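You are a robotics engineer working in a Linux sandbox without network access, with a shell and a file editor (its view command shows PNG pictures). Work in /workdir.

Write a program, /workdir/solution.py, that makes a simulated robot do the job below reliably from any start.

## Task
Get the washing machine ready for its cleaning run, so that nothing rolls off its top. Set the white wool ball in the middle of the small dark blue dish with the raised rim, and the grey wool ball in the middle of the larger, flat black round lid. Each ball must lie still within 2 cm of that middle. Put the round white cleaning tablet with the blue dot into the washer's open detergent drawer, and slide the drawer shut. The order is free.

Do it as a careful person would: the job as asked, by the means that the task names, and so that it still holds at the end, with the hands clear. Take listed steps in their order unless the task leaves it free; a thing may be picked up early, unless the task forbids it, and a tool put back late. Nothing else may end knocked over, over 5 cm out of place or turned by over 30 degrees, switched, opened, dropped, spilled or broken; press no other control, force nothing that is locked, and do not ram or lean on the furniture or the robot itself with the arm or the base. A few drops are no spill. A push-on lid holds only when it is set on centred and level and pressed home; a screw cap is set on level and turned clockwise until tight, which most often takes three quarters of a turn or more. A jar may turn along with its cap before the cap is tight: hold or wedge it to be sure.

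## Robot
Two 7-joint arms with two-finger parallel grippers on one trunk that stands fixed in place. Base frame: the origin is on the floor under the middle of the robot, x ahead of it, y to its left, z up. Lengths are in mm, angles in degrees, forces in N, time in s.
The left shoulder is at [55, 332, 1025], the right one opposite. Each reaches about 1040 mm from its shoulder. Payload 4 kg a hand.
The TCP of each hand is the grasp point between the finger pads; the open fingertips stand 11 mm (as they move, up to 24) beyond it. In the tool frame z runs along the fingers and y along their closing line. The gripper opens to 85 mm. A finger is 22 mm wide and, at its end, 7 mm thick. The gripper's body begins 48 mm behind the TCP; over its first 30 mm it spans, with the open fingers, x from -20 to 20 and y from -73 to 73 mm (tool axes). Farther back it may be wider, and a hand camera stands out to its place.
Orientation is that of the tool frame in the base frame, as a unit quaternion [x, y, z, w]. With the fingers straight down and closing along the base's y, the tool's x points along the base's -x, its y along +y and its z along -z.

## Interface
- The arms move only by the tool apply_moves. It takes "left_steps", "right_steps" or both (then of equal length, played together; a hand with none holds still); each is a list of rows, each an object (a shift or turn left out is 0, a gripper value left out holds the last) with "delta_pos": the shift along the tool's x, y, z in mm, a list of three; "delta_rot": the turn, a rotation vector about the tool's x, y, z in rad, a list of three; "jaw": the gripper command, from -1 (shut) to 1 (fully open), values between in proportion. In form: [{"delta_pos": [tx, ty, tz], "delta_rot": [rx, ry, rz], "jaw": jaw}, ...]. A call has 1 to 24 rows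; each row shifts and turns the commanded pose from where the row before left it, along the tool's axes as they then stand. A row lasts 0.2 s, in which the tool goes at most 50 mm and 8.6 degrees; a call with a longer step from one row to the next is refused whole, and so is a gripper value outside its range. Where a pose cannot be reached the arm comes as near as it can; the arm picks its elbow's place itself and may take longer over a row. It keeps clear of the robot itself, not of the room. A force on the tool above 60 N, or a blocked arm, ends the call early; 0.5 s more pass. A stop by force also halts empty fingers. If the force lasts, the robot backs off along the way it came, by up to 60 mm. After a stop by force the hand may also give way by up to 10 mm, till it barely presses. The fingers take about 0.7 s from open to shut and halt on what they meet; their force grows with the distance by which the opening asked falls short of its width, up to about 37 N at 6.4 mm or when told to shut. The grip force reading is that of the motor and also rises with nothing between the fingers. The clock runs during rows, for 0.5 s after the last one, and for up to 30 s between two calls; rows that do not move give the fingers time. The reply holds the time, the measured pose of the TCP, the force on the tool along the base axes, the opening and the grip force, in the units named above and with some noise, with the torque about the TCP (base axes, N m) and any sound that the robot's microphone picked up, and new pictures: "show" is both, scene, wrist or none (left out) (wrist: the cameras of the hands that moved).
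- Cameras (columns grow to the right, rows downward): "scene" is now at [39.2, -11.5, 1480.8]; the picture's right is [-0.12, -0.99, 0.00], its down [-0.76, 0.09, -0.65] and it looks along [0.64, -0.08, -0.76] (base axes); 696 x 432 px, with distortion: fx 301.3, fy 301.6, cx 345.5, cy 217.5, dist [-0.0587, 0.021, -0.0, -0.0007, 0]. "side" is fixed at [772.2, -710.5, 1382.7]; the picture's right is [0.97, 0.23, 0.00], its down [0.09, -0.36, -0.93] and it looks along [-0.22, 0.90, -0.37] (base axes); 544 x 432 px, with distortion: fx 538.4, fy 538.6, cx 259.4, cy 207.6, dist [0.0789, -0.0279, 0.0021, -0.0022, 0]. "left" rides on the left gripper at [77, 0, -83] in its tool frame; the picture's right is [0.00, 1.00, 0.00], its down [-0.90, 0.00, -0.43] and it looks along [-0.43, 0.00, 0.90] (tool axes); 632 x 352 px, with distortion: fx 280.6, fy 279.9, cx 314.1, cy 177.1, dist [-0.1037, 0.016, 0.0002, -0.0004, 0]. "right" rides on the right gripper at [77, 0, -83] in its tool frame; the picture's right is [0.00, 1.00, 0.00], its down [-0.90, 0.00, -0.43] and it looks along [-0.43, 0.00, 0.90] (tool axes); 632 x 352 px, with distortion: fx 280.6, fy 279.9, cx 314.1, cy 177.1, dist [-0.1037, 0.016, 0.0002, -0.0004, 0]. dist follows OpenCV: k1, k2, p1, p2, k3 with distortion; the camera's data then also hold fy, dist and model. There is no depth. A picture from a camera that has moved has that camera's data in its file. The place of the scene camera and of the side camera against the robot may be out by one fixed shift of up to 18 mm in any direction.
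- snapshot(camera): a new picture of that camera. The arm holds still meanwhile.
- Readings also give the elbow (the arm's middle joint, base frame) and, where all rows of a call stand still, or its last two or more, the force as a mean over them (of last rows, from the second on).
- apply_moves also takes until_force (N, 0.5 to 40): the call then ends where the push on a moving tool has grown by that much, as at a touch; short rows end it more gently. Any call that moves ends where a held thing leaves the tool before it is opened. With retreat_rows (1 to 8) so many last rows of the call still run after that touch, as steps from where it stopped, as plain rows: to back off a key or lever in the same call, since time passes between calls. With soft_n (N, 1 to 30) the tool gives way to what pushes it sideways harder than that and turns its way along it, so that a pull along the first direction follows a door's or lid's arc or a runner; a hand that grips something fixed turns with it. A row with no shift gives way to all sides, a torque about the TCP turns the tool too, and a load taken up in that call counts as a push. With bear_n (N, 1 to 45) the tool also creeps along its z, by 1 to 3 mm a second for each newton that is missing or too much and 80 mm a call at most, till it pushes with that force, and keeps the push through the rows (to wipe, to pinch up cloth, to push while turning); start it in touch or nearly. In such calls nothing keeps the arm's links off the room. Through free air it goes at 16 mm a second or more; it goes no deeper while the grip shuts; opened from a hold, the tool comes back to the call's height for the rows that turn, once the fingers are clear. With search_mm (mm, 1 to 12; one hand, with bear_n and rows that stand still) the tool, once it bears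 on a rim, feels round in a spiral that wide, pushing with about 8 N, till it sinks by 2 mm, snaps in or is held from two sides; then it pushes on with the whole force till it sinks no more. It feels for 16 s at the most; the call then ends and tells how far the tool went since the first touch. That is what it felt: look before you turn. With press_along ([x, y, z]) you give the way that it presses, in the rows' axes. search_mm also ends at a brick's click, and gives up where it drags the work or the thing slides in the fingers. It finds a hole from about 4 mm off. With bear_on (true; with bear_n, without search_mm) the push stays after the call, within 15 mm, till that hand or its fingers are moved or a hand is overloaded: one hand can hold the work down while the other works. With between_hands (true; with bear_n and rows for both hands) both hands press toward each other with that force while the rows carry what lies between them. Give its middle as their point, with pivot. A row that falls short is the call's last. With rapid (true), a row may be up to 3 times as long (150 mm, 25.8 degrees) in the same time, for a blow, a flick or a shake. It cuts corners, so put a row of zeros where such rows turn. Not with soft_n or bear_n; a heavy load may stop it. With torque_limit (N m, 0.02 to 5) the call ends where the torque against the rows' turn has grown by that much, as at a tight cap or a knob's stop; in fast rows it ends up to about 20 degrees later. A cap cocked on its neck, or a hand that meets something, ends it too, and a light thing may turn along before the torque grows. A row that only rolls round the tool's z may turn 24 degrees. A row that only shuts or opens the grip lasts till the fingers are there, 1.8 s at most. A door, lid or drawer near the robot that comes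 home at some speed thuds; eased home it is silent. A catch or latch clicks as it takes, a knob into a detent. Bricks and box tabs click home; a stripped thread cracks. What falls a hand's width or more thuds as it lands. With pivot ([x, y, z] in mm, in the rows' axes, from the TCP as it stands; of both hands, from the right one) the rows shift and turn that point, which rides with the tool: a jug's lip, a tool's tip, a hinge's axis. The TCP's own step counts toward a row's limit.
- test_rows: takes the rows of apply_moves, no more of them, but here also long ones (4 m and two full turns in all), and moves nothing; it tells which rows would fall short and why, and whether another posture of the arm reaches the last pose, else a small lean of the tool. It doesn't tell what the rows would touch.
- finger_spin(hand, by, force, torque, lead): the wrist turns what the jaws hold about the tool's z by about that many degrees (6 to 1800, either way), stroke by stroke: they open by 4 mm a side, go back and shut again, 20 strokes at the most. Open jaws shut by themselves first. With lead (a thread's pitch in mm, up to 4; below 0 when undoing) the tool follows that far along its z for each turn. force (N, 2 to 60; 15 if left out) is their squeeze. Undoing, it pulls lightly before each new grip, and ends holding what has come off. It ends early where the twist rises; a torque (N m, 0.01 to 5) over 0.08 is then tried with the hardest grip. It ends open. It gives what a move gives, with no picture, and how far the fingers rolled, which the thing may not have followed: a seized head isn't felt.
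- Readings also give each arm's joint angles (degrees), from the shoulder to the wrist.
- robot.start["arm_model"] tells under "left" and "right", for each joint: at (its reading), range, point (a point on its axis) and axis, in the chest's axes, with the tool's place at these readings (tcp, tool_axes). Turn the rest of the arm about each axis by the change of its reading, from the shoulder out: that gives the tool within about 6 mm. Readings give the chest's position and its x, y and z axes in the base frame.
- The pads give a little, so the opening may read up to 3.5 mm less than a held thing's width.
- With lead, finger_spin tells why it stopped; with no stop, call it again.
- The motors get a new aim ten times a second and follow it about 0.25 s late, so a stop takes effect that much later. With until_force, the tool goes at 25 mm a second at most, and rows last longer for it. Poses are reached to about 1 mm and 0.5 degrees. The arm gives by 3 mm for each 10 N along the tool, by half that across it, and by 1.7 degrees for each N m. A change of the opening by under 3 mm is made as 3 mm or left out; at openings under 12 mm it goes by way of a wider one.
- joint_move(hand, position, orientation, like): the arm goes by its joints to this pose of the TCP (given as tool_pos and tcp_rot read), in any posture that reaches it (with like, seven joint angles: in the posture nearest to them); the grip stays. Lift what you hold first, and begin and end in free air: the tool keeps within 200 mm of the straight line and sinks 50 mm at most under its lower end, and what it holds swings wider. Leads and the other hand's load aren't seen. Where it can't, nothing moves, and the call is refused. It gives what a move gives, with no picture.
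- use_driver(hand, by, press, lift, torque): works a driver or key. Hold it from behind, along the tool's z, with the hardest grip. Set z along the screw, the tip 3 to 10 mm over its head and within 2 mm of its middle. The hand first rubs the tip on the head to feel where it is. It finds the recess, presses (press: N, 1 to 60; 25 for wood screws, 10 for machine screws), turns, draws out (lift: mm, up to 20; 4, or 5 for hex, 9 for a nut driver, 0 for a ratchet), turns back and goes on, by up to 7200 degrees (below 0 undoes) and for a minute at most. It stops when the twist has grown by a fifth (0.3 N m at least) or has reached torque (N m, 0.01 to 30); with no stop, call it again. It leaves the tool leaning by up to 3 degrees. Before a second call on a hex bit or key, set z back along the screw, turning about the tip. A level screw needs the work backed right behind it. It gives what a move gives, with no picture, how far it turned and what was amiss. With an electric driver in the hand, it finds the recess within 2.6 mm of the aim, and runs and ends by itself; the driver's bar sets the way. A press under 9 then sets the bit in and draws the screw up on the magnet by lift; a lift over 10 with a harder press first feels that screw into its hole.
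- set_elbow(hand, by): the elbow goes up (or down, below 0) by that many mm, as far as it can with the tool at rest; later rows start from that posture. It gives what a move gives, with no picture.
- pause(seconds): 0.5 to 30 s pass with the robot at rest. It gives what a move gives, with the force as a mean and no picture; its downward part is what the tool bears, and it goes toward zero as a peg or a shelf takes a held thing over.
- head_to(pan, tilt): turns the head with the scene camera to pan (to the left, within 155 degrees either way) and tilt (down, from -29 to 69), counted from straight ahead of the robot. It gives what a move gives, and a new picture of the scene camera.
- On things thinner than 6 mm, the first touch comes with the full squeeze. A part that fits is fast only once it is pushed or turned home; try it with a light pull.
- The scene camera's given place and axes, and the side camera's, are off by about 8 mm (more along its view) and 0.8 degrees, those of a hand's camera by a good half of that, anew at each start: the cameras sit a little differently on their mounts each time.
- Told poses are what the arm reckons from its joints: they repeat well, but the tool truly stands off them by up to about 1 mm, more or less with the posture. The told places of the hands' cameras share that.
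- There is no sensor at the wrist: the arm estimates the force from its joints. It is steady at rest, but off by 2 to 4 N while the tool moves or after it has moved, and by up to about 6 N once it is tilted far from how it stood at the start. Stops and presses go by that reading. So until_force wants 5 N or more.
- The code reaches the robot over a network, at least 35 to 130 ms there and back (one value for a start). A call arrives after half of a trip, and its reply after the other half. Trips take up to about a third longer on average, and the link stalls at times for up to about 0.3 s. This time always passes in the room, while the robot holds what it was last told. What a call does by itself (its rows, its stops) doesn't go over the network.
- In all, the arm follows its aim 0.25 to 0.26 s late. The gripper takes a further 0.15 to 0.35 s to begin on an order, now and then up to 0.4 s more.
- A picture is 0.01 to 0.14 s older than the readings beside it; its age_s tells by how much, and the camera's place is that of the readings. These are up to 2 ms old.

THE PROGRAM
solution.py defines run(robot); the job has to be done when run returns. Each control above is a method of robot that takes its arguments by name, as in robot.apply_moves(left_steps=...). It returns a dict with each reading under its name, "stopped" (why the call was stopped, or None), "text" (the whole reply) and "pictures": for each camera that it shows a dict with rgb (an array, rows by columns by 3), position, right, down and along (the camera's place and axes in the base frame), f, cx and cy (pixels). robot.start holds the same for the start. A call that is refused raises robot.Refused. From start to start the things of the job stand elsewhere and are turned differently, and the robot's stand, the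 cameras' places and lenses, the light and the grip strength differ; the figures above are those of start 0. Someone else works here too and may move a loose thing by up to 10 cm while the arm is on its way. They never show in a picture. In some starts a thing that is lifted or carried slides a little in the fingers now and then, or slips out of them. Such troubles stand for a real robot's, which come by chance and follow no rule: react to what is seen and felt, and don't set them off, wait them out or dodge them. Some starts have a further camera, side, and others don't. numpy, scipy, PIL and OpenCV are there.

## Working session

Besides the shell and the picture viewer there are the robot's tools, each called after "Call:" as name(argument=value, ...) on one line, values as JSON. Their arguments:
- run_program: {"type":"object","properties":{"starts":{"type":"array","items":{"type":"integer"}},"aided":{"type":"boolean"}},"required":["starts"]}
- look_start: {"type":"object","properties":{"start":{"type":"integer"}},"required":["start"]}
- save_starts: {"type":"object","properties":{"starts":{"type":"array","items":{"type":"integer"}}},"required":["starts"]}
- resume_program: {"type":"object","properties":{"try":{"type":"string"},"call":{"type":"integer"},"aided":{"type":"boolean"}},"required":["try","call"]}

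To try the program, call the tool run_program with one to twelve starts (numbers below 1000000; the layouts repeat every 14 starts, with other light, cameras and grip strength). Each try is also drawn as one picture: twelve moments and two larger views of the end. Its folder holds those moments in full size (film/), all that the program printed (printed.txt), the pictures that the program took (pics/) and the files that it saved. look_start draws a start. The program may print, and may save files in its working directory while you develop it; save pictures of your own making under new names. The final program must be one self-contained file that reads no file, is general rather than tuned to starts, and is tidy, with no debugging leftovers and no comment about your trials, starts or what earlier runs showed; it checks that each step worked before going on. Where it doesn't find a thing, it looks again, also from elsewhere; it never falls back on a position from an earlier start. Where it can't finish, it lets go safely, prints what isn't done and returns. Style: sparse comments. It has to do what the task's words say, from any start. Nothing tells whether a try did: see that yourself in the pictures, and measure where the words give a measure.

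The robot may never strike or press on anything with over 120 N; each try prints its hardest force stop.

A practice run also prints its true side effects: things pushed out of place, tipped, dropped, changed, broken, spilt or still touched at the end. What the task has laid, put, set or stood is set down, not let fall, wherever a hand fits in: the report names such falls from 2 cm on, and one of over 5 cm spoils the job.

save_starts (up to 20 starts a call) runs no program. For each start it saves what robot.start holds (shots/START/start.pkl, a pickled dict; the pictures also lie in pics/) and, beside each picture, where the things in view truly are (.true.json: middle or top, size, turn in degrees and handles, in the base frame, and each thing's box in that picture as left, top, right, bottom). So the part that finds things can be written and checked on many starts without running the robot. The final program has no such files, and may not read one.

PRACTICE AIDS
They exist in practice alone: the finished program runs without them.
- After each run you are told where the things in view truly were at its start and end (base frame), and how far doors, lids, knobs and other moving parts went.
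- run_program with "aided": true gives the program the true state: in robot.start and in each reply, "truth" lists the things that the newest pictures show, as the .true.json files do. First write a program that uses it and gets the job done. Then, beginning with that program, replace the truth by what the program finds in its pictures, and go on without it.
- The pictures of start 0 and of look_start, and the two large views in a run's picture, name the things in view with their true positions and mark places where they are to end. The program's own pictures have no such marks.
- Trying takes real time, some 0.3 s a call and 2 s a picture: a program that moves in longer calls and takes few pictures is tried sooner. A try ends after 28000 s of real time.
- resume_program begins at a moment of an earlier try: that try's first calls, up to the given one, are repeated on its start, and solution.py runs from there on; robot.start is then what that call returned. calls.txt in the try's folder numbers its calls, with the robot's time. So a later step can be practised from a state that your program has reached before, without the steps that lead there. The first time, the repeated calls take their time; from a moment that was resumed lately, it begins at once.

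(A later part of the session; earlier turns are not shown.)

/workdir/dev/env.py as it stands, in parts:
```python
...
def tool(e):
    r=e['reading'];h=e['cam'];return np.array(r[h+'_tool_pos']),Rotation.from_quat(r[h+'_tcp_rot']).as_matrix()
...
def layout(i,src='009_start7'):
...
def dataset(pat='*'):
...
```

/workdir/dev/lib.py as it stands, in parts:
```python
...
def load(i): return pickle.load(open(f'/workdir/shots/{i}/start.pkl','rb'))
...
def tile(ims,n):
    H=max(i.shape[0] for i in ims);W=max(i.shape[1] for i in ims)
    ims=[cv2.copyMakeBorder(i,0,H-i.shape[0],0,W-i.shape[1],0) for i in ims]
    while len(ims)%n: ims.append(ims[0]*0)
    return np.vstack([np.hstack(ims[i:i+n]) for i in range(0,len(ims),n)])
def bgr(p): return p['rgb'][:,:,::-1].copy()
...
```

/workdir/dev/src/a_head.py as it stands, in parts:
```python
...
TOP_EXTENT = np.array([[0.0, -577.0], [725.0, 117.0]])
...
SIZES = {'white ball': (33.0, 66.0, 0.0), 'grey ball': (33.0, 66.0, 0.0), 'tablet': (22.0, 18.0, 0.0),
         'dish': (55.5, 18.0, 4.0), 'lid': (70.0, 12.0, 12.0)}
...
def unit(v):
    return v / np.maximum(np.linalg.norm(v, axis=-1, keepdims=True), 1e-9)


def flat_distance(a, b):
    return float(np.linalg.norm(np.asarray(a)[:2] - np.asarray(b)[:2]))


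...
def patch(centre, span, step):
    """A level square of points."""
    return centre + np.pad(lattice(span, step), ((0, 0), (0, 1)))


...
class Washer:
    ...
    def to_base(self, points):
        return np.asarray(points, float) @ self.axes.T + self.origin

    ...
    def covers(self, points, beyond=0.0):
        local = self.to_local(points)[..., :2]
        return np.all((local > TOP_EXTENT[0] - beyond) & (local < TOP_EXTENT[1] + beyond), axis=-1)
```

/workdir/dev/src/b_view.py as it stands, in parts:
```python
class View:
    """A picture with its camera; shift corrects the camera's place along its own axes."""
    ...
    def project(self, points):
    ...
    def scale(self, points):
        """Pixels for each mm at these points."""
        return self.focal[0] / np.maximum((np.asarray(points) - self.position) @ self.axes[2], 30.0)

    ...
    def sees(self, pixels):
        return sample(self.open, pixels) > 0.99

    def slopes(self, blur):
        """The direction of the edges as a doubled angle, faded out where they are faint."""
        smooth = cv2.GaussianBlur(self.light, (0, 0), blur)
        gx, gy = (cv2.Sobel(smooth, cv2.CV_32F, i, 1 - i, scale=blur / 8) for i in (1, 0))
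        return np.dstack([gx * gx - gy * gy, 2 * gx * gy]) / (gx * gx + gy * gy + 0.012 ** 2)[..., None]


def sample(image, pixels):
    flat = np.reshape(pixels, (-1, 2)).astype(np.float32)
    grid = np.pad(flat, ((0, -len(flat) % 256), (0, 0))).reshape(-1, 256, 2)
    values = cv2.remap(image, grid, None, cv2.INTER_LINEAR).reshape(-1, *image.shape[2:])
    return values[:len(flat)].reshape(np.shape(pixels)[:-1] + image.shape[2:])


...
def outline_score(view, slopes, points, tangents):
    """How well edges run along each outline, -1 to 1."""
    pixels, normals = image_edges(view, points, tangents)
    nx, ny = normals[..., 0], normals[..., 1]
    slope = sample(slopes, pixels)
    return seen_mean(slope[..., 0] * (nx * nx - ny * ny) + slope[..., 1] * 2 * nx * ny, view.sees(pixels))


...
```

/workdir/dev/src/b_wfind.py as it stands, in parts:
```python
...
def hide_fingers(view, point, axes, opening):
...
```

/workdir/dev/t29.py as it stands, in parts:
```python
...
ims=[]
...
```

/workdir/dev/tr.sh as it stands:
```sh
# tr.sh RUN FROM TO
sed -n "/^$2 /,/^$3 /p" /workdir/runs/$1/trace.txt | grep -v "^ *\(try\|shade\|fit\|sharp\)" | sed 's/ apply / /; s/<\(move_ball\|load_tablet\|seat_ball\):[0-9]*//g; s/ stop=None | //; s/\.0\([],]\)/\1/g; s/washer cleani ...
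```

Call:
run_program(starts=[0,9,3,6], aided=true)

```text
start 0: the program ran to its end; ended at 251 s after 141 calls; force stops 0; side effects: none; picture: runs/018_start0/film.png
truly, at the start (base frame, mm): dryer ball middle [829.0, 166.0, 1003.0], turned 116.0 degrees; soap coaster middle [548.0, -26.0, 979.0], turned 173.0 degrees; dryer ball middle [729.0, 246.0, 1003.0], turned -171.0 degrees; black lid middle [562.0, 257.0, 976.0], turned 132.0 degrees; washer cleaning tablet middle [523.0, -276.0, 979.0], turned -6.0 degrees; detergent drawer top [470.0, 227.0, 868.0], turned 0.0 degrees; detergent drawer middle [395.0, 227.0, 894.0], slid to 125.0 (shut 0.0, open 170.0); wash program dial middle [441.0, -7.0, 911.0], turned to 50.0 degrees (shut 0.0, open 200.0); washer power button middle [439.0, -167.0, 881.0], slid to -0.0 (shut 0.0, open 4.0); stain spray trigger middle [701.0, -100.0, 1150.0], turned to -0.0 degrees (shut 0.0, open 20.0); stain spray middle [690.0, -130.0, 1083.0], turned -110.0 degrees; washer start button middle [439.0, -232.0, 881.0], slid to -0.0 (shut 0.0, open 4.0)
truly, at the end (base frame, mm): dryer ball middle [546.0, -26.0, 1007.0], turned 92.0 degrees; soap coaster middle [548.0, -26.0, 979.0], turned 173.0 degrees; dryer ball middle [558.0, 259.0, 1015.0], turned -172.0 degrees; black lid middle [561.0, 258.0, 976.0], turned 132.0 degrees; washer cleaning tablet middle [526.0, 226.0, 876.0], turned 105.0 degrees; detergent drawer middle [520.0, 227.0, 894.0], slid to 0.0 (shut 0.0, open 170.0)
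truly, parts that move: detergent drawer slides from 0 (shut) to 170 (open) mm: 125 at the start, -0 to 125 on the way, 0 at the end; wash program dial turns from 0 (shut) to 200 (open) degrees: 50 at the start, 50 to 50 on the way, 50 at the end; washer power button slides from 0 (shut) to 4 (open) mm: -0 at the start, -0 to -0 on the way, -0 at the end; stain spray trigger turns from 0 (shut) to 20 (open) degrees: -0 at the start, -0 to -0 on the way, -0 at the end; washer start button slides from 0 (shut) to 4 (open) mm: -0 at the start, -0 to -0 on the way, -0 at the end; washer door turns from 0 (shut) to 125 (open) degrees: 4.5 at the start, 4.5 to 4.5 on the way, 4.5 at the end; washer hot valve turns from 0 (shut) to 90 (open) degrees: 90 at the start, 90 to 90 on the way, 90 at the end; washer cold valve turns from 0 (shut) to 90 (open) degrees: 90 at the start, 90 to 90 on the way, 90 at the end
Setback: TEST drop over lid (0, -76)
The washer is ready.

start 9: the program ran to its end; ended at 231 s after 135 calls; force stops 0; side effects: none; picture: runs/018_start9/film.png
truly, at the start (base frame, mm): dryer ball middle [858.0, 135.0, 1003.0], turned 150.0 degrees; soap coaster middle [547.0, -28.0, 979.0], turned 173.0 degrees; dryer ball middle [783.0, 259.0, 1003.0], turned -135.0 degrees; black lid middle [578.0, 212.0, 976.0], turned 145.0 degrees; washer cleaning tablet middle [545.0, -212.0, 979.0], turned -109.0 degrees; detergent drawer top [470.0, 227.0, 868.0], turned 0.0 degrees; detergent drawer middle [395.0, 227.0, 894.0], slid to 125.0 (shut 0.0, open 170.0); wash program dial middle [441.0, -7.0, 911.0], turned to 50.0 degrees (shut 0.0, open 200.0); stain spray trigger middle [701.0, -100.0, 1150.0], turned to -0.0 degrees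 (shut 0.0, open 20.0); washer power button middle [439.0, -167.0, 881.0], slid to -0.0 (shut 0.0, open 4.0); stain spray middle [690.0, -130.0, 1083.0], turned -110.0 degrees; washer start button middle [439.0, -232.0, 881.0], slid to -0.0 (shut 0.0, open 4.0)
truly, at the end (base frame, mm): dryer ball middle [548.0, -29.0, 1007.0], turned 129.0 degrees; soap coaster middle [546.0, -30.0, 979.0], turned 173.0 degrees; dryer ball middle [576.0, 214.0, 1015.0], turned -142.0 degrees; black lid middle [578.0, 212.0, 976.0], turned 145.0 degrees; washer cleaning tablet middle [536.0, 224.0, 876.0], turned 7.0 degrees; detergent drawer middle [520.0, 227.0, 894.0], slid to 0.0 (shut 0.0, open 170.0)
truly, parts that move: detergent drawer slides from 0 (shut) to 170 (open) mm: 125 at the start, -0 to 125 on the way, 0 at the end; wash program dial turns from 0 (shut) to 200 (open) degrees: 50 at the start, 50 to 50 on the way, 50 at the end; stain spray trigger turns from 0 (shut) to 20 (open) degrees: -0 at the start, -0 to -0 on the way, -0 at the end; washer power button slides from 0 (shut) to 4 (open) mm: -0 at the start, -0 to -0 on the way, -0 at the end; washer start button slides from 0 (shut) to 4 (open) mm: -0 at the start, -0 to -0 on the way, -0 at the end; washer door turns from 0 (shut) to 125 (open) degrees: 4.5 at the start, 4.5 to 4.5 on the way, 4.5 at the end; washer hot valve turns from 0 (shut) to 90 (open) degrees: 90 at the start, 90 to 90 on the way, 90 at the end; washer cold valve turns from 0 (shut) to 90 (open) degrees: 90 at the start, 90 to 90 on the way, 90 at the end
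Setback: TEST drop over dish (0, 62)
The washer is ready.

start 3: the program ran to its end; ended at 241 s after 136 calls; force stops 0; side effects: none; picture: runs/018_start3/film.png
truly, at the start (base frame, mm): dryer ball middle [803.0, -101.0, 1003.0], turned -45.0 degrees; soap coaster middle [560.0, -34.0, 979.0], turned 4.0 degrees; dryer ball middle [779.0, 229.0, 1003.0], turned -130.0 degrees; black lid middle [626.0, 199.0, 976.0], turned -175.0 degrees; washer cleaning tablet middle [556.0, -167.0, 979.0], turned -73.0 degrees; detergent drawer top [470.0, 177.0, 868.0], turned 0.0 degrees; detergent drawer middle [395.0, 177.0, 894.0], slid to 125.0 (shut 0.0, open 170.0); wash program dial middle [441.0, -57.0, 911.0], turned to 50.0 degrees (shut 0.0, open 200.0); stain spray trigger middle [701.0, -150.0, 1150.0], turned to -0.0 degrees (shut 0.0, open 20.0); washer power button middle [439.0, -217.0, 881.0], slid to -0.0 (shut 0.0, open 4.0); stain spray middle [690.0, -180.0, 1083.0], turned -110.0 degrees; washer start button middle [439.0, -282.0, 881.0], slid to -0.0 (shut 0.0, open 4.0)
truly, at the end (base frame, mm): dryer ball middle [560.0, -34.0, 1007.0], turned -19.0 degrees; soap coaster middle [560.0, -33.0, 979.0], turned 4.0 degrees; dryer ball middle [625.0, 199.0, 1015.0], turned -150.0 degrees; black lid middle [626.0, 197.0, 976.0], turned -175.0 degrees; washer cleaning tablet middle [529.0, 173.0, 876.0], turned 24.0 degrees; detergent drawer middle [520.0, 177.0, 894.0], slid to 0.0 (shut 0.0, open 170.0); washer start button middle [439.0, -282.0, 881.0], slid to -0.0 (shut 0.0, open 4.0)
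truly, parts that move: detergent drawer slides from 0 (shut) to 170 (open) mm: 125 at the start, -0 to 125 on the way, 0 at the end; wash program dial turns from 0 (shut) to 200 (open) degrees: 50 at the start, 50 to 50 on the way, 50 at the end; stain spray trigger turns from 0 (shut) to 20 (open) degrees: -0 at the start, -0 to -0 on the way, -0 at the end; washer power button slides from 0 (shut) to 4 (open) mm: -0 at the start, -0 to -0 on the way, -0 at the end; washer start button slides from 0 (shut) to 4 (open) mm: -0 at the start, -0 to -0 on the way, -0 at the end; washer door turns from 0 (shut) to 125 (open) degrees: 4.5 at the start, 4.5 to 4.5 on the way, 4.5 at the end; washer hot valve turns from 0 (shut) to 90 (open) degrees: 90 at the start, 90 to 90 on the way, 90 at the end; washer cold valve turns from 0 (shut) to 90 (open) degrees: 90 at the start, 90 to 90 on the way, 90 at the end
Setback: TEST drop over dish (0, -60)
The washer is ready.

start 6: the program ran to its end; ended at 480 s after 304 calls; force stops 0; side effects: none; picture: runs/018_start6/film.png
truly, at the start (base frame, mm): dryer ball middle [867.0, 171.0, 1003.0], turned -86.0 degrees; soap coaster middle [579.0, -1.0, 979.0], turned 101.0 degrees; dryer ball middle [802.0, 282.0, 1003.0], turned -115.0 degrees; black lid middle [610.0, 259.0, 976.0], turned 112.0 degrees; washer cleaning tablet middle [609.0, -293.0, 979.0], turned -65.0 degrees; detergent drawer top [520.0, 227.0, 868.0], turned 0.0 degrees; detergent drawer middle [445.0, 227.0, 894.0], slid to 125.0 (shut 0.0, open 170.0); wash program dial middle [491.0, -7.0, 911.0], turned to 50.0 degrees (shut 0.0, open 200.0); washer power button middle [489.0, -167.0, 881.0], slid to -0.0 (shut 0.0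, open 4.0); washer start button middle [489.0, -232.0, 881.0], slid to -0.0 (shut 0.0, open 4.0); stain spray trigger middle [751.0, -100.0, 1150.0], turned to -0.0 degrees (shut 0.0, open 20.0); stain spray middle [740.0, -130.0, 1083.0], turned -110.0 degrees
truly, at the end (base frame, mm): dryer ball middle [571.0, 3.0, 1007.0], turned -107.0 degrees; soap coaster middle [579.0, -1.0, 979.0], turned 101.0 degrees; dryer ball middle [609.0, 259.0, 1015.0], turned -134.0 degrees; black lid middle [609.0, 256.0, 976.0], turned 112.0 degrees; washer cleaning tablet middle [604.0, 165.0, 991.0], turned -107.0 degrees; detergent drawer top [520.0, 227.0, 868.0], turned 0.0 degrees; detergent drawer middle [445.0, 227.0, 894.0], slid to 125.0 (shut 0.0, open 170.0)
truly, parts that move: detergent drawer slides from 0 (shut) to 170 (open) mm: 125 at the start, 125 to 125 on the way, 125 at the end; wash program dial turns from 0 (shut) to 200 (open) degrees: 50 at the start, 50 to 50 on the way, 50 at the end; washer power button slides from 0 (shut) to 4 (open) mm: -0 at the start, -0 to -0 on the way, -0 at the end; washer start button slides from 0 (shut) to 4 (open) mm: -0 at the start, -0 to -0 on the way, -0 at the end; stain spray trigger turns from 0 (shut) to 20 (open) degrees: -0 at the start, -0 to -0 on the way, -0 at the end; washer hot valve turns from 0 (shut) to 90 (open) degrees: 90 at the start, 90 to 90 on the way, 90 at the end; washer cold valve turns from 0 (shut) to 90 (open) degrees: 90 at the start, 90 to 90 on the way, 90 at the end; lower linen cupboard right door turns from 0 (shut) to 88 (open) degrees: 0 at the start, 0 to 0 on the way, 0 at the end
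Setback: TEST drop over lid (-20, -70)
Setback: the tablet is not where it was
Setback: the tablet is not where it was
Setback: the tablet is not where it was
Setback: the tablet is not where it was
Setback: the tablet is not where it was
Setback: the tablet is not where it was
Setback: the tablet is not where it was
Setback: the tablet is not where it was
Not done: tablet in the drawer; drawer shut
```

```bash
cd /workdir/dev; grep -n "TRUE washer" ../runs/018_start*/trace.txt | cut -c1-120; sh tr.sh 018_start6 18 75
```

```text
../runs/018_start0/trace.txt:6:    TRUE washer cleaning tablet [523.0, -276.0, 979.0]
../runs/018_start0/trace.txt:82:    TRUE washer cleaning tablet [538.0, -227.0, 979.0]
../runs/018_start0/trace.txt:84:    TRUE washer cleaning tablet [546.0, -203.0, 979.0]
../runs/018_start0/trace.txt:106:    TRUE washer cleaning tablet [546.0, -203.0, 1008.0]
../runs/018_start0/trace.txt:108:    TRUE washer cleaning tablet [562.0, 168.0, 1007.0]
../runs/018_start0/trace.txt:110:    TRUE washer cleaning tablet [563.0, 183.0, 1007.0]
../runs/018_start0/trace.txt:112:    TRUE washer cleaning tablet [556.0, 171.0, 984.0]
../runs/018_start0/trace.txt:207:    TRUE washer cleaning tablet [555.0, 171.0, 1012.0]
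../runs/018_start0/trace.txt:209:    TRUE washer cleaning tablet [556.0, 232.0, 1005.0]
../runs/018_start0/trace.txt:211:    TRUE washer cleaning tablet [399.0, 226.0, 1006.0]
../runs/018_start0/trace.txt:213:    TRUE washer cleaning tablet [399.0, 226.0, 936.0]
../runs/018_start0/trace.txt:215:    TRUE washer cleaning tablet [399.0, 226.0, 886.0]
../runs/018_start0/trace.txt:217:    TRUE washer cleaning tablet [400.0, 226.0, 880.0]
../runs/018_start0/trace.txt:219:    TRUE washer cleaning tablet [401.0, 226.0, 876.0]
../runs/018_start0/trace.txt:230:    TRUE washer cleaning tablet [487.0, 226.0, 876.0]
../runs/018_start0/trace.txt:232:    TRUE washer cleaning tablet [511.0, 226.0, 876.0]
../runs/018_start0/trace.txt:234:    TRUE washer cleaning tablet [526.0, 226.0, 876.0]
../runs/018_start3/trace.txt:6:    TRUE washer cleaning tablet [556.0, -167.0, 979.0]
../runs/018_start3/trace.txt:96:    TRUE washer cleaning tablet [555.0, -168.0, 1007.0]
../runs/018_start3/trace.txt:98:    TRUE washer cleaning tablet [561.0, -96.0, 1006.0]
../runs/018_start3/trace.txt:100:    TRUE washer cleaning tablet [562.0, -101.0, 990.0]
../runs/018_start3/trace.txt:194:    TRUE washer cleaning tablet [559.0, -102.0, 990.0]
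../runs/018_start3/trace.txt:197:    TRUE washer cleaning tablet [559.0, -102.0, 1017.0]
../runs/018_start3/trace.txt:199:    TRUE washer cleaning tablet [552.0, 175.0, 1015.0]
../runs/018_start3/trace.txt:201:    TRUE washer cleaning tablet [398.0, 176.0, 1017.0]
../runs/018_start3/trace.txt:203:    TRUE washer cleaning tablet [398.0, 176.0, 948.0]
../runs/018_start3/trace.txt:205:    TRUE washer cleaning tablet [398.0, 176.0, 897.0]
../runs/018_start3/trace.txt:207:    TRUE washer cleaning tablet [397.0, 176.0, 887.0]
../runs/018_start3/trace.txt:209:    TRUE washer cleaning tablet [404.0, 173.0, 876.0]
../runs/018_start3/trace.txt:220:    TRUE washer cleaning tablet [492.0, 173.0, 876.0]
../runs/018_start3/trace.txt:222:    TRUE washer cleaning tablet [517.0, 173.0, 876.0]
../runs/018_start3/trace.txt:224:    TRUE washer cleaning tablet [529.0, 173.0, 876.0]
../runs/018_start6/trace.txt:6:    TRUE washer cleaning tablet [609.0, -293.0, 979.0]
../runs/018_start6/trace.txt:92:    TRUE washer cleaning tablet [609.0, -293.0, 1007.0]
../runs/018_start6/trace.txt:94:    TRUE washer cleaning tablet [597.0, 83.0, 1007.0]
../runs/018_start6/trace.txt:96:    TRUE washer cleaning tablet [594.0, 192.0, 1008.0]
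../runs/018_start6/trace.txt:98:    TRUE washer cleaning tablet [596.0, 159.0, 991.0]
../runs/018_start6/trace.txt:101:    TRUE washer cleaning tablet [604.0, 165.0, 991.0]
../runs/018_start9/trace.txt:6:    TRUE washer cleaning tablet [545.0, -212.0, 979.0]
../runs/018_start9/trace.txt:94:    TRUE washer cleaning tablet [545.0, -213.0, 1007.0]
../runs/018_start9/trace.txt:96:    TRUE washer cleaning tablet [549.0, 33.0, 1004.0]
../runs/018_start9/trace.txt:99:    TRUE washer cleaning tablet [549.0, 40.0, 989.0]
../runs/018_start9/trace.txt:193:    TRUE washer cleaning tablet [547.0, 40.0, 989.0]
../runs/018_start9/trace.txt:196:    TRUE washer cleaning tablet [548.0, 40.0, 1016.0]
../runs/018_start9/trace.txt:198:    TRUE washer cleaning tablet [557.0, 230.0, 1010.0]
../runs/018_start9/trace.txt:200:    TRUE washer cleaning tablet [401.0, 227.0, 1011.0]
../runs/018_start9/trace.txt:202:    TRUE washer cleaning tablet [401.0, 227.0, 942.0]
../runs/018_start9/trace.txt:204:    TRUE washer cleaning tablet [401.0, 227.0, 891.0]
../runs/018_start9/trace.txt:206:    TRUE washer cleaning tablet [401.0, 227.0, 887.0]
../runs/018_start9/trace.txt:208:    TRUE washer cleaning tablet [411.0, 224.0, 876.0]
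../runs/018_start9/trace.txt:219:    TRUE washer cleaning tablet [498.0, 224.0, 876.0]
../runs/018_start9/trace.txt:221:    TRUE washer cleaning tablet [523.0, 224.0, 876.0]
../runs/018_start9/trace.txt:223:    TRUE washer cleaning tablet [536.0, 224.0, 876.0]
18 _playing:1234<park:838<take_tablet:955 t=40.4 l p=[319.7, 499.3, 1231.1] F=[-0.6, -3.6, -0.3] w=85.3 g=0.0
19 _playing:1234<take_tablet:955<_take:1221 t=45.0 r p=[608.7, -298.9, 1105.3] F=[-1.4, -0.8, -1.1] w=85.3 g=0.0
20 snaps take_tablet:956<_take:1221
21 _playing:1234<take_tablet:959<_take:1221 t=46.4 r p=[608.1, -293.3, 1035.8] F=[-1.1, 0.9, -0.5] w=85.3 g=0.5
22 _playing:1234<set_opening:628<take_tablet:960 t=47.5 r p=[608.1, -293.6, 1035.3] F=[0.1, 0.1, -1.1] w=66.1 g=0.1
23 snaps take_tablet:961<_take:1221
24 _playing:1234<take_tablet:967<_take:1221 t=48.6 r p=[608.8, -293.6, 1016.7] F=[-1, 0.1, -1.5] w=66.4 g=0.0
25 _playing:1234<take_tablet:968<_take:1221 t=50.2 r p=[609.4, -293.6, 994.6] F=[-1.8, 0.6, -1.7] w=66.1 g=0.1
26 _playing:1234<set_opening:628<grip:634 t=51.5 r p=[609.4, -293.6, 994.6] F=[-1.7, 0.7, -1.3] w=43.5 g=38.7
27 _playing:1234<settle:631<grip:635 t=52.5 r p=[609.4, -293.6, 994.6] F=[-1.5, 0.6, -1.5] w=43.5 g=38.8
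28 _playing:1234<take_tablet:971<_take:1221 t=53.6 r p=[609.3, -293.6, 1023.1] F=[-1.3, 1.4, -1.7] w=43.5 g=38.5
    TRUE tablet [609, -293, 1007]
29 _playing:1234<_take:1225 t=59.1 r p=[595.2, 80.4, 1022] F=[0, 1, -2] w=43.5 g=38.2
    TRUE tablet [597, 83, 1007]
30 _playing:1234<_take:1225 t=61.0 r p=[590.9, 189.1, 1022.5] F=[-0.8, -0.2, -1.1] w=43.5 g=38.5
    TRUE tablet [594, 192, 1008]
31 _playing:1234<set_opening:628<_take:1225 t=62.2 r p=[591.1, 189, 1022.2] F=[-0.9, 0.2, -1] w=70.5 g=0.0
    TRUE tablet [596, 159, 991]
32 _playing:1234<settle:631<_take:1225 t=63.1 r p=[591.1, 189, 1022.3] F=[-0.8, 0.2, -1.2] w=70.5 g=0.1
33 _playing:1234<set_opening:628<_take:1225 t=64.5 r p=[591, 189, 1022.3] F=[-1.1, 0.2, -1.2] w=32.5 g=0.0
    TRUE tablet [604, 165, 991]
34 snaps _take:1225
35 _playing:1234<settle:631<withdraw:1147 t=65.5 l p=[320.1, 499.2, 1230.7] F=[-2.4, -2.7, 0.5] w=85.3 g=0.1
36 _playing:1234<set_opening:628<release:648 t=66.2 l p=[320.1, 499.2, 1230.7] F=[-2.4, -2.8, 0.5] w=85.3 g=0.0
37 _playing:1234<set_opening:628<withdraw:1155 t=66.9 l p=[320.1, 499.2, 1230.7] F=[-2.4, -2.8, 0.5] w=85.3 g=0.1
38 _playing:1234<settle:631<withdraw:1147 t=67.9 r p=[591.1, 189, 1022.3] F=[-1.1, 0.4, -0.8] w=32.5 g=0.1
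39 _playing:1234<set_opening:628<release:648 t=69.2 r p=[591.1, 189, 1022.3] F=[-1.1, 0.2, -1.1] w=60.3 g=0.0
40 _playing:1234<withdraw:1152 t=70.9 r p=[577.8, 174.2, 1091.8] F=[-0.4, 0.6, -0.8] w=60.3 g=0.1
41 _playing:1234<set_opening:628<withdraw:1155 t=72.1 r p=[577.9, 174.3, 1092.3] F=[-0.6, 1.2, -1.4] w=85.3 g=0.1
42 _playing:1234<park:838<withdraw:1157 t=77.8 r p=[327.8, -499.6, 1230] F=[-0.6, 1.1, -1.1] w=85.3 g=0.1
43 head_ scene:845<search:906
44 _playing:1234<look_at_drawer:856<search:906 t=81.7 l p=[405.1, 228.4, 1130] F=[0.5, -2.2, -0.2] w=85.3 g=0.1
45 snaps look_at_drawer:857<search:906
46 _playing:1234<look_over_top:851<search:909 t=84.2 l p=[624.5, 57.6, 1234.7] F=[0.5, -2.5, 0.6] w=85.3 g=0.0
47 snaps look_over_top:851<search:909
48 _playing:1234<look_over_top:851<search:909 t=85.3 l p=[623.9, -2.2, 1234.9] F=[1.8, -1.1, 1.4] w=85.3 g=0.0
49 snaps look_over_top:851<search:909
50 _playing:1234<look_over_top:851<search:909 t=87.3 l p=[644.2, 28, 1289.9] F=[-0.4, -1.7, 0.1] w=85.3 g=0.0
51 snaps look_over_top:851<search:909
52 _playing:1234<look_over_top:851<search:909 t=88.5 l p=[625.1, -32.5, 1289.6] F=[1.7, -1.9, 0.7] w=85.3 g=0.0
53 snaps look_over_top:851<search:909
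54 _playing:1234<set_opening:628<take_tablet:954 t=93.1 r p=[328.3, -499.6, 1229.9] F=[-1.3, 0.3, -0.6] w=85.3 g=0.0
55 _playing:1234<park:838<take_tablet:955 t=96.9 l p=[319.8, 499.6, 1230.3] F=[-0.3, -2.4, 1.3] w=85.3 g=0.1
56 _playing:1234<take_tablet:955<_take:1221 t=101.2 r p=[595.4, 159.7, 1108.1] F=[-0.2, -0.1, -0.8] w=85.3 g=0.1
57 snaps take_tablet:956<_take:1221
58 _playing:1234<settle:631<withdraw:1147 t=102.4 l p=[320.4, 499.7, 1230.1] F=[-0.8, -1.6, 1.4] w=85.3 g=0.0
59 _playing:1234<set_opening:628<release:648 t=103.2 l p=[320.4, 499.7, 1230.1] F=[-0.8, -1.6, 1.4] w=85.3 g=0.1
60 _playing:1234<set_opening:628<withdraw:1155 t=103.9 l p=[320.4, 499.7, 1230.1] F=[-0.9, -1.5, 1.4] w=85.3 g=0.1
61 _playing:1234<settle:631<withdraw:1147 t=104.9 r p=[595.1, 159.2, 1107.3] F=[0.1, 1, -1.1] w=85.3 g=0.1
62 _playing:1234<set_opening:628<release:648 t=105.6 r p=[595.1, 159.2, 1107.3] F=[0.2, 1.1, -1.2] w=85.3 g=0.2
63 _playing:1234<set_opening:628<withdraw:1155 t=106.3 r p=[595.1, 159.2, 1107.3] F=[0, 1, -1] w=85.3 g=0.2
64 _playing:1234<park:838<withdraw:1157 t=111.7 r p=[329.1, -498.9, 1229.3] F=[-1.2, 1.5, 0.1] w=85.3 g=0.0
65 head_ scene:845<search:906
66 _playing:1234<look_at_drawer:856<search:906 t=115.8 l p=[404.7, 228.2, 1130.1] F=[-0.8, -1.2, 1.4] w=85.3 g=0.0
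67 snaps look_at_drawer:857<search:906
68 _playing:1234<look_over_top:851<search:909 t=117.8 l p=[595.2, 188.7, 1199.8] F=[0, 0.1, -0.9] w=85.3 g=0.0
69 snaps look_over_top:851<search:909
70 _playing:1234<look_over_top:851<search:909 t=120.6 l p=[774.9, 187.3, 1200.3] F=[-0.1, -0.8, 1.4] w=85.3 g=0.1
71 snaps look_over_top:851<search:909
72 _playing:1234<look_over_top:851<search:909 t=122.2 l p=[774.7, 87.8, 1259.7] F=[2.6, -1.7, -0.8] w=85.3 g=0.0
73 snaps look_over_top:851<search:909
74 _playing:1234<park:838<look_over_top:851 t=126.7 l p=[321.5, 499.8, 1230.1] F=[-1.8, -1.3, -0.2] w=85.3 g=0.1
75 _playing:1234<look_over_top:851<search:909 t=130.1 r p=[537.1, -51.3, 1239.6] F=[0.6, 0.8, -0.3] w=85.3 g=0.1
```

```bash
cd /workdir/dev; cat t29.py; python - <<'P'
from env import *
L=pickle.load(open('/workdir/runs/018_start6/log.pkl','rb'))
c=np.array([604,165,991.]);ims=[]
for e in L:
    if 30<e['n']<100:
        v=View(e['pic']);p=v.project(c);s=v.scale(c);r=int(70*s)
        if not (0<p[0]<v.grey.shape[1] and 0<p[1]<v.grey.shape[0]): continue
        im=cv2.getRectSubPix(lib.bgr(e['pic']),(2*r,2*r),tuple(map(float,p)))
        im=cv2.resize(im,(300,300),interpolation=cv2.INTER_CUBIC);cv2.putText(im,f"{e['n']} {e['cam']} {s:.2f}",(5,20),0,.6,(0,255,0),2);ims.append(im)
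cv2.imwrite('m0.png',tile(ims[:20],5))
P
sed -n '/^53 /,/^54 /p;/^57 /,/^58 /p' ../runs/018_start6/trace.txt | grep -i "tablet" | head -50 | cut -c1-110
```

```text
from env import *
ims=[]
for run,c in (('016_start12',[603,64,992.]),('016_start1',[709,101,992.]),('016_start9',[600,118,991.])):
  L=pickle.load(open(f'/workdir/runs/{run}/log.pkl','rb'));k=0;seen=set()
  for e in L:
    if e['n']>36 and k<12:
        v=View(e['pic']);u=v.project(c);s=v.scale(np.array(c));key=tuple(np.round(v.position/30))
        if 20<u[0]<v.grey.shape[1]-20 and 20<u[1]<v.grey.shape[0]-20 and key not in seen:
            seen.add(key);r=max(60*s,25);M=np.array([[100/r,0,100-u[0]*100/r],[0,100/r,100-u[1]*100/r]])
            im=cv2.warpAffine(lib.bgr(e['pic']),M,(200,200));cv2.putText(im,f"{e['n']} {e['cam']}",(3,14),0,.5,(0,255,0),1);ims.append(im);k+=1
cv2.imwrite('m0.png',tile(ims,6))
       try tablet [597.34 167.88 979.  ] 2.17
       sharp tablet [602.34 172.88 979.  ] 0.65
       shade tablet 0.87 1.2
       sharp tablet [599.02 166.42 979.  ] 0.69
       shade tablet 0.85 1.04
       sharp tablet [606.28 176.82 979.  ] 0.26
       sharp tablet [584.34 154.88 979.  ] 0.0
       sharp tablet [584.34 154.88 979.  ] 0.0
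       sharp tablet [584.34 154.88 979.  ] 0.0
54 apply _playing:1234<set_opening:628<take_tablet:954 t=93.1 r p=[328.3, -499.6, 1229.9] F=[-1.3, 0.3, -0.6] 
57 snaps take_tablet:956<_take:1221<load_tablet:980
       try tablet [587.67 206.68 991.  ] 1.11
       sharp tablet [582.14 219.4  991.  ] 0.36
       try tablet [701.67 233.68 979.  ] 0.7
       sharp tablet [699.3  233.09 979.  ] 0.26
       try tablet [581.67 293.68 991.  ] 0.66
       sharp tablet [568.67 301.63 991.  ] 0.34
       try tablet [605.67 161.68 979.  ] 0.58
       sharp tablet [602.24 163.46 979.  ] 0.36
```

View /workdir/dev/m0.png

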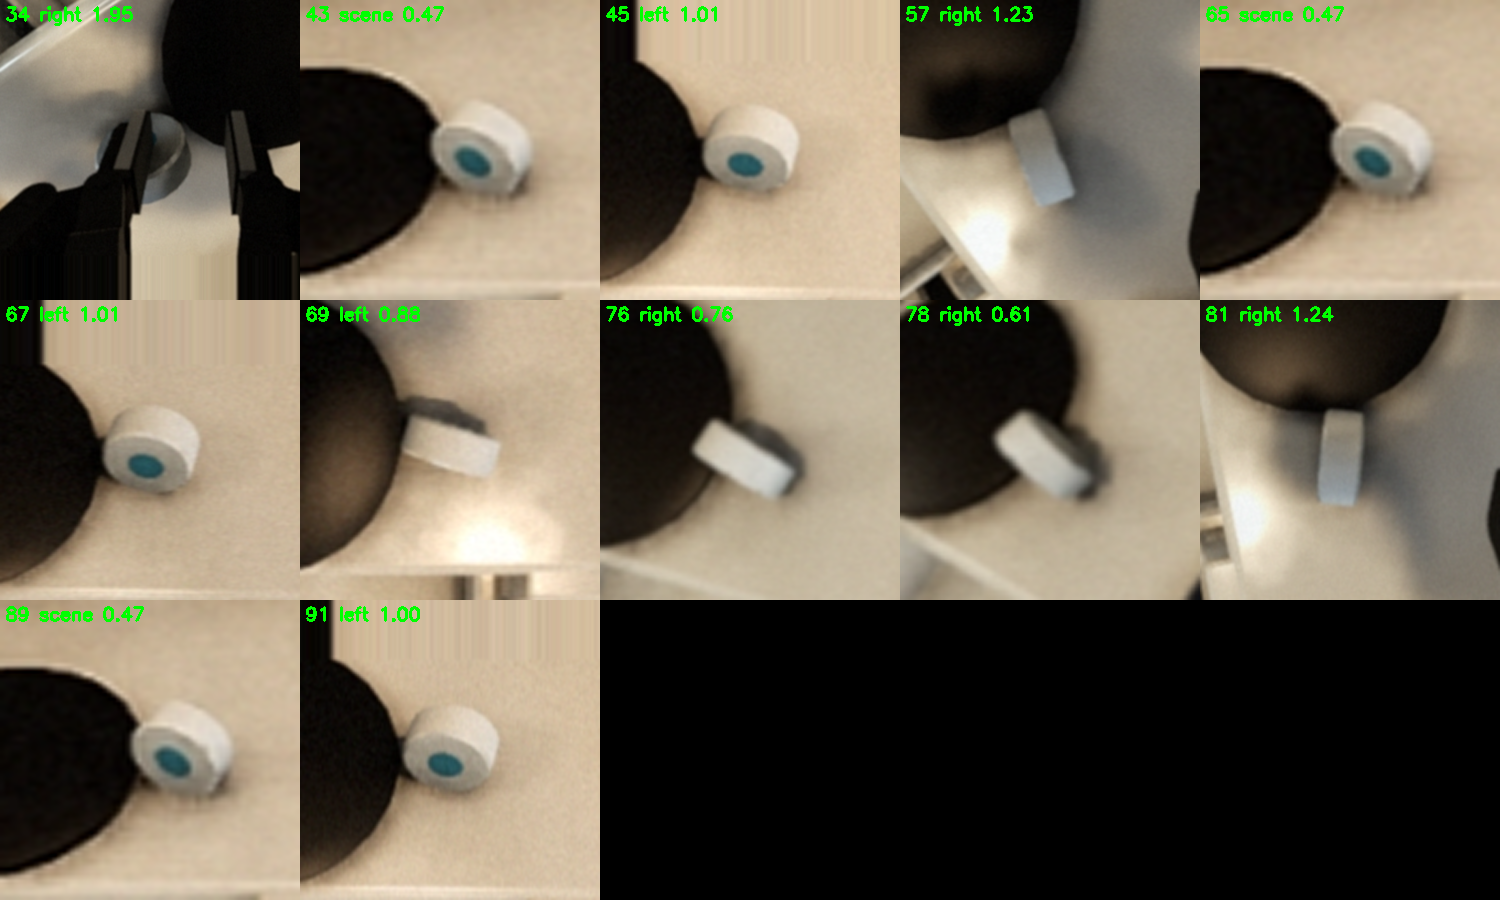

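```bash
cd /workdir/dev; cat mkset.py; cat t35.py; ls set | tr '\n' ' '; ls t3*.py; cat t3[6-9].py 2>/dev/null | head -60
```

```text
from env import *
import sys,os
NAMES={'soap coaster':'dish','black lid':'lid','washer cleaning tablet':'tablet'}
def build(run):
    L=pickle.load(open(f'/workdir/runs/{run}/log.pkl','rb'));s=int(run.split('start')[1]);off=lib.woff(s%14)
    w=Washer(485+off[0],227+off[1],0,125);sh={}
    if run.startswith('003'):
        D=pickle.load(open('/workdir/dev/prep.pkl','rb'))[s];sh=D
    else:
        for h in('left','right'):
            E=[e for e in L if e['cam']==h and e['reading'][h+'_width']>84][:4 if h=='left' else 1]
            sh[h]=measure_camera_shift([e['pic'] for e in E],*tool(E[-1])) if E else None
        sh['scene']=measure_scene_shift(View(L[0]['pic']),w)
    b=sorted([t for t in lib.truth(s%14) if t['name']=='dryer ball'],key=lambda t:t['centre'][1])
    out=[];last={'white ball':np.array(b[0]['centre']),'grey ball':np.array(b[1]['centre'])};seen=set()
    for t in lib.truth(s%14):
        if t['name'] in NAMES: last[NAMES[t['name']]]=np.array(t['centre'])
    for e in L:
        vis={}
        for t in e['truth'] or []:
            if 'centre' not in t: continue
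            c=np.array(t['centre'])
            if t['name'] in NAMES: vis[NAMES[t['name']]]=c
            elif t['name']=='dryer ball': vis[('b',len(vis))]=c
        bs=[vis.pop(k) for k in list(vis) if isinstance(k,tuple)]
        if len(bs)==2:
            d=lambda a,b:min(np.linalg.norm(a-last['white ball']),np.linalg.norm(b-last['grey ball']))
            if d(bs[1],bs[0])<d(*bs): bs=bs[::-1]
            vis['white ball'],vis['grey ball']=bs
        elif bs:
            d={n:np.linalg.norm(bs[0]-last[n]) for n in RESTS};n=min(d,key=d.get)
            if d[n]>20:
                n='grey ball' if np.linalg.norm(last['grey ball'][:2]-last['lid'][:2])>25 else 'white ball'
            vis[n]=bs[0]
        last.update(vis)
        held=None;T=None
        if e['cam']!='scene':
            wd=e['reading'][e['cam']+'_width'];T=(*tool(e),wd)
            if 35<wd<50: held=min(last,key=lambda n:np.linalg.norm(last[n]-T[0]))
        key=(e['cam'],tuple(np.round(np.array(e['pic']['position'])/6)),tuple(np.round(np.concatenate([last[k] for k in sorted(last)])/6)))
        if key in seen: continue
        seen.add(key)
        out.append(dict(run=run,n=e.get('n',e['tag']),tag=e['tag'],cam=e['cam'],pic=e['pic'],shift=sh.get(e['cam']),tool=T,held=held,vis=vis,all=dict(last),washer=w.origin))
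    return out
os.makedirs('set',exist_ok=True)
for f in sorted(glob.glob('/workdir/runs/*/log.pkl')):
    run=f.split('/')[-2]
    if (run[:3]=='003' or run[:3]>='008') and not os.path.exists(f'set/{run}.pkl') and run!='008_start7':
        try: pickle.dump(build(run),open(f'set/{run}.pkl','wb'))
        except Exception as e: print(run,repr(e))
from env import *
import itertools
job=Job(types.SimpleNamespace(start=lib.load(0)))
for f in sorted(glob.glob('set/*.pkl')):
    run=f[4:-4];D=list(dataset(run));out=[]
    key=lambda x:run[:3]=='003' or any(k in str(x[0]['tag']) for k in('survey','search'))
    for k,g in itertools.groupby(D,key):
        g=list(g)
        if not k or len(g)<5: continue
        job.room=Room(g[0][2]);A=g[-1][0]['all'];job.done={'tablet'} if A['tablet'][2]<960 else set();job.find_all([x[1] for x in g[:7]])
        out.append([round(flat_distance(job.room.things[n],A[n])) if n in job.room.things else None for n in SIZES])
    print(run,out,flush=True)
003_start14.pkl 003_start15.pkl 003_start16.pkl 003_start17.pkl 003_start18.pkl 003_start19.pkl 003_start20.pkl 003_start21.pkl 003_start22.pkl 003_start23.pkl 003_start24.pkl 003_start25.pkl 008_start0.pkl 009_start1.pkl 009_start11.pkl 009_start2.pkl 009_start3.pkl 009_start4.pkl 009_start7.pkl 010_start11.pkl 010_start5.pkl 010_start6.pkl 010_start7.pkl 010_start9.pkl 011_start10.pkl 011_start12.pkl 011_start13.pkl 011_start16.pkl 011_start17.pkl 011_start8.pkl 012_start0.pkl 012_start12.pkl 012_start9.pkl 015_start12.pkl 015_start2.pkl 015_start3.pkl 015_start6.pkl 016_start1.pkl 016_start12.pkl 016_start4.pkl 016_start9.pkl t3.py
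t30.py
t31.py
t32.py
t33.py
t34.py
t35.py
t36.py
t37.py
from env import *
import itertools,sys
for run in sys.argv[1:]:
    L=pickle.load(open(f'/workdir/runs/{run}/log.pkl','rb'));D=list(dataset(run));sh={d['cam']:d['shift'] for d,_,_ in D};w=D[0][2]
    groups=[];T=None
    for e in L:
        for t in e['truth'] or []:
            if t['name']=='washer cleaning tablet': T=t['centre']
        if not any('search' in t for t in e['tag']): continue
        v=View(e['pic'],sh[e['cam']])
        if e['cam']=='scene': groups.append([[],None])
        else: hide_fingers(v,*tool(e),85)
        groups[-1][0].append(v);groups[-1][1]=T
    room=layout(int(run.split('start')[1])%14).room
    for V,T in groups[:4]:
        P=patch(w.to_base((*TOP_EXTENT.mean(0),992)),370,5);P=P[w.covers(P,-8)];P=P[room.tree.query(P)[0]>35]
        NOTES.clear();t=time.time();find_standing_tablet(V,P)
        print(run,len(V),T,f'{time.time()-t:.0f}s',[(round(flat_distance(n[1],T)),round(float(n[2]),2),round(float(n[3]),2),int(n[4])) for n in NOTES],flush=True)
from env import *
import itertools,sys
axes = Rotation.from_euler('z', np.arange(0, 180, 10)[:, None], degrees=True).apply([1, 0, 0])
def outl(c,eye,axis,count):
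    P,T=round_outline('tablet',c,eye,count,axis)
    toward=eye-c[...,None,:];n=unit(np.cross(toward,axis));k=max(count//8,2)
    along=np.linspace(-6,6,k)[:,None]*axis
    E=np.concatenate([c[...,None,:]+s*22*n+along for s in(-1,1)],axis=-2)
    return np.concatenate([P,E],axis=-2),np.concatenate([T,np.broadcast_to(axis,E.shape)],axis=-2)
for run in sys.argv[1:]:
    room=layout(int(run.split('start')[1])%14).room;k=0
    for d,v,w in dataset(run):
        c=d['all']['tablet']
        if d['cam']=='scene' or d['held'] or d['n']<40: continue
        k+=1
        if k>16: break
        sl=v.slopes(1.2);line=f"{run} {d['n']} {d['cam']} {d['tag'][0][:12]}"
        def fine(p):
            near=patch(p,6,1.);o=np.array([outline_score(v,sl,*outl(near,v.position,a,32)) for a in axes]);t,i=np.unravel_index(o.argmax(),o.shape)
            return f"o{o.max():.2f} s{sharpness(v,'tablet',patch(near[i],2,.7),axes[t]).max():.2f} a{t*10} sc{v.scale(p):.1f} sh{shade_of(v,'tablet',near[i],w)[0]:.1f}"
        if 989<c[2]<995 and v.sees(v.project(c)): line+=' TRUE '+fine(c)
        P=patch(w.to_base((*TOP_EXTENT.mean(0),992)),370,4);P=P[w.covers(P,-8)];P=P[(room.tree.query(P)[0]>35)&(v.scale(P)>.7)&v.sees(v.project(P))&(np.linalg.norm(P-c,axis=1)>25)]
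        if len(P)>5:
            e=np.array([outline_score(v,sl,*outl(P,v.position,a,16)) for a in axes]).max(0)
            for _ in range(2):
                p=P[e.argmax()];line+=' | F '+fine(p);e[np.linalg.norm(P-p,axis=1)<20]=0
        print(line,flush=True)
```

```bash
cd /workdir/dev; python mkset.py; cat > t38.py <<'P'
from env import *
import itertools,sys
from scipy.ndimage import maximum_filter
def standing_outline(centres,eye,axis,count):
    radius,height,_=SIZES['tablet']
    centres=np.asarray(centres)[...,None,:];toward=eye-centres
    side=unit(np.cross(toward,axis));back=np.cross(side,axis)*1
    back=unit(toward-(toward@axis)[...,None]*axis)
    facing=np.sign(toward@axis)[...,None]
    ang=np.arcsin(np.linspace(-.9,.9,count))[:,None]
    rim=np.sin(ang)*side+np.cos(ang)*back;tan=np.cross(axis,rim)
    ends=np.linspace(-.3,.3,count//3)[:,None]*height*axis
    P=np.concatenate([radius*rim-facing*height/2*axis,facing*height/2*axis-radius*rim,ends+radius*side,ends-radius*side],axis=-2)+centres
    T=np.concatenate([tan,tan,np.broadcast_to(axis,P[...,2*count:,:].shape)],axis=-2)
    return P,T
def groups(run):
    L=pickle.load(open(f'/workdir/runs/{run}/log.pkl','rb'));D=list(dataset(run));sh={d['cam']:d['shift'] for d,_,_ in D};w=D[0][2]
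    G=[];T=None
    for e in L:
        for t in e['truth'] or []:
            if t['name']=='washer cleaning tablet': T=t['centre']
        if not any('search' in t or 'survey' in t for t in e['tag']): continue
        v=View(e['pic'],sh[e['cam']])
        if e['cam']=='scene': G.append([[],None])
        else: hide_fingers(v,*tool(e),85)
        G[-1][0].append(v);G[-1][1]=T
    return G,w
axes = Rotation.from_euler('z', np.arange(0, 180, 15)[:, None], degrees=True).apply([1, 0, 0])
def scores(V,P,w):
    S=[]
    for v in V:
        sl=v.slopes(1.3);px=v.project(P);ok=v.sees(px);s=np.zeros((12,len(P)))
        if ok.sum()>5:
            level=np.median(sample(v.grey,px[ok]));dark=cv2.erode(v.grey,np.ones((3,3)))
            inner=np.min([sample(v.grey,v.project(P+o)) for o in 6*np.vstack([np.eye(3),-np.eye(3)])],axis=0)
            ok&=inner>0.25*level
            s[:,ok]=[outline_score(v,sl,*standing_outline(P[ok],v.position,a,6)) for a in axes]
        S.append(s)
    return np.array(S)
if __name__=='__main__':
  for run in sys.argv[1:]:
    G,w=groups(run);room=layout(int(run.split('start')[1])%14).room
    for V,T in G[:3]:
        t=time.time();P=patch(w.to_base((*TOP_EXTENT.mean(0),992)),360,4);n=int(len(P)**.5)
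        S=scores(V,P,w)*(w.covers(P,-8)&(room.tree.query(P)[0]>35))
        M=maximum_filter(S.reshape(len(V),12,n,n),(1,1,3,3)).reshape(S.shape)
        C=np.sort(M,axis=0)[-3:].mean(0)+.1*np.sort(S,axis=0)[-3:].mean(0);out=[]
        for _ in range(3):
            a,i=np.unravel_index(C.argmax(),C.shape);out.append(f'd{flat_distance(P[i],T):.0f} c{C.max():.2f} a{a*15} {(M[:,a,i]*10).round().astype(int)}')
            C[:,np.linalg.norm(P-P[i],axis=1)<30]=0
        print(run,len(V),T,f'{time.time()-t:.0f}s',' | '.join(out),flush=True)
P
python t38.py 018_start6 016_start12 016_start1 016_start9
```

```text
018_start6 6 [609.0, -293.0, 979.0] 4s d541 c0.82 a30 [3 7 8 6 8 0] | d172 c0.62 a75 [6 3 5 6 5 0] | d573 c0.61 a75 [-1  6  5  6  4  0]
018_start6 6 [604.0, 165.0, 991.0] 4s d270 c0.81 a30 [3 0 7 7 7 8] | d627 c0.65 a75 [0 0 5 6 6 6] | d426 c0.63 a60 [6 0 3 5 6 5]
018_start6 7 [604.0, 165.0, 991.0] 3s d2 c0.71 a165 [5 5 6 0 0 7 7] | d410 c0.61 a150 [4 0 0 5 6 6 1] | d382 c0.59 a105 [2 0 4 6 7 0 0]
016_start12 6 [508.0, -215.0, 979.0] 4s d329 c0.78 a15 [2 7 7 7 7 0] | d621 c0.62 a75 [-3  6  5  6  4  0] | d544 c0.58 a75 [-1  5  5  5  5  0]
016_start12 6 [603.0, 64.0, 992.0] 3s d212 c0.75 a15 [2 0 7 7 7 7] | d3 c0.68 a165 [3 5 6 6 5 6] | d635 c0.60 a60 [-2  0  6  5  6  3]
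016_start12 7 [603.0, 64.0, 992.0] 3s d230 c0.65 a30 [ 8  0  0  5  6  0 -1] | d239 c0.60 a150 [7 0 0 5 0 0 5] | d330 c0.59 a150 [2 0 0 6 6 5 1]
016_start1 6 [586.0, -332.0, 979.0] 3s d430 c0.74 a165 [1 6 6 7 8 0] | d580 c0.66 a75 [-2  6  6  6  4  0] | d726 c0.62 a105 [4 6 6 6 5 0]
016_start1 6 [709.0, 101.0, 992.0] 3s d250 c0.79 a15 [1 0 5 7 7 7] | d627 c0.65 a75 [-3  0  6  5  6  3] | d545 c0.58 a75 [0 0 5 5 5 5]
016_start1 7 [709.0, 101.0, 992.0] 3s d13 c0.63 a90 [5 0 3 2 5 6 6] | d320 c0.62 a150 [2 0 3 6 6 1 6] | d337 c0.56 a150 [2 0 0 5 5 5 1]
016_start9 6 [545.0, -212.0, 979.0] 4s d478 c0.78 a30 [-2  6  7  7  7  0] | d537 c0.65 a45 [2 6 6 4 6 0] | d503 c0.61 a75 [0 6 5 6 5 0]
016_start9 6 [600.0, 118.0, 991.0] 4s d272 c0.81 a15 [-2  0  7  7  7  8] | d3 c0.63 a0 [2 5 6 6 2 0] | d562 c0.58 a75 [0 0 5 5 6 5]
016_start9 7 [600.0, 118.0, 991.0] 3s d5 c0.59 a0 [0 4 5 0 0 6 6] | d349 c0.57 a150 [6 0 0 5 5 5 2] | d121 c0.55 a150 [0 0 4 0 0 6 6]
```

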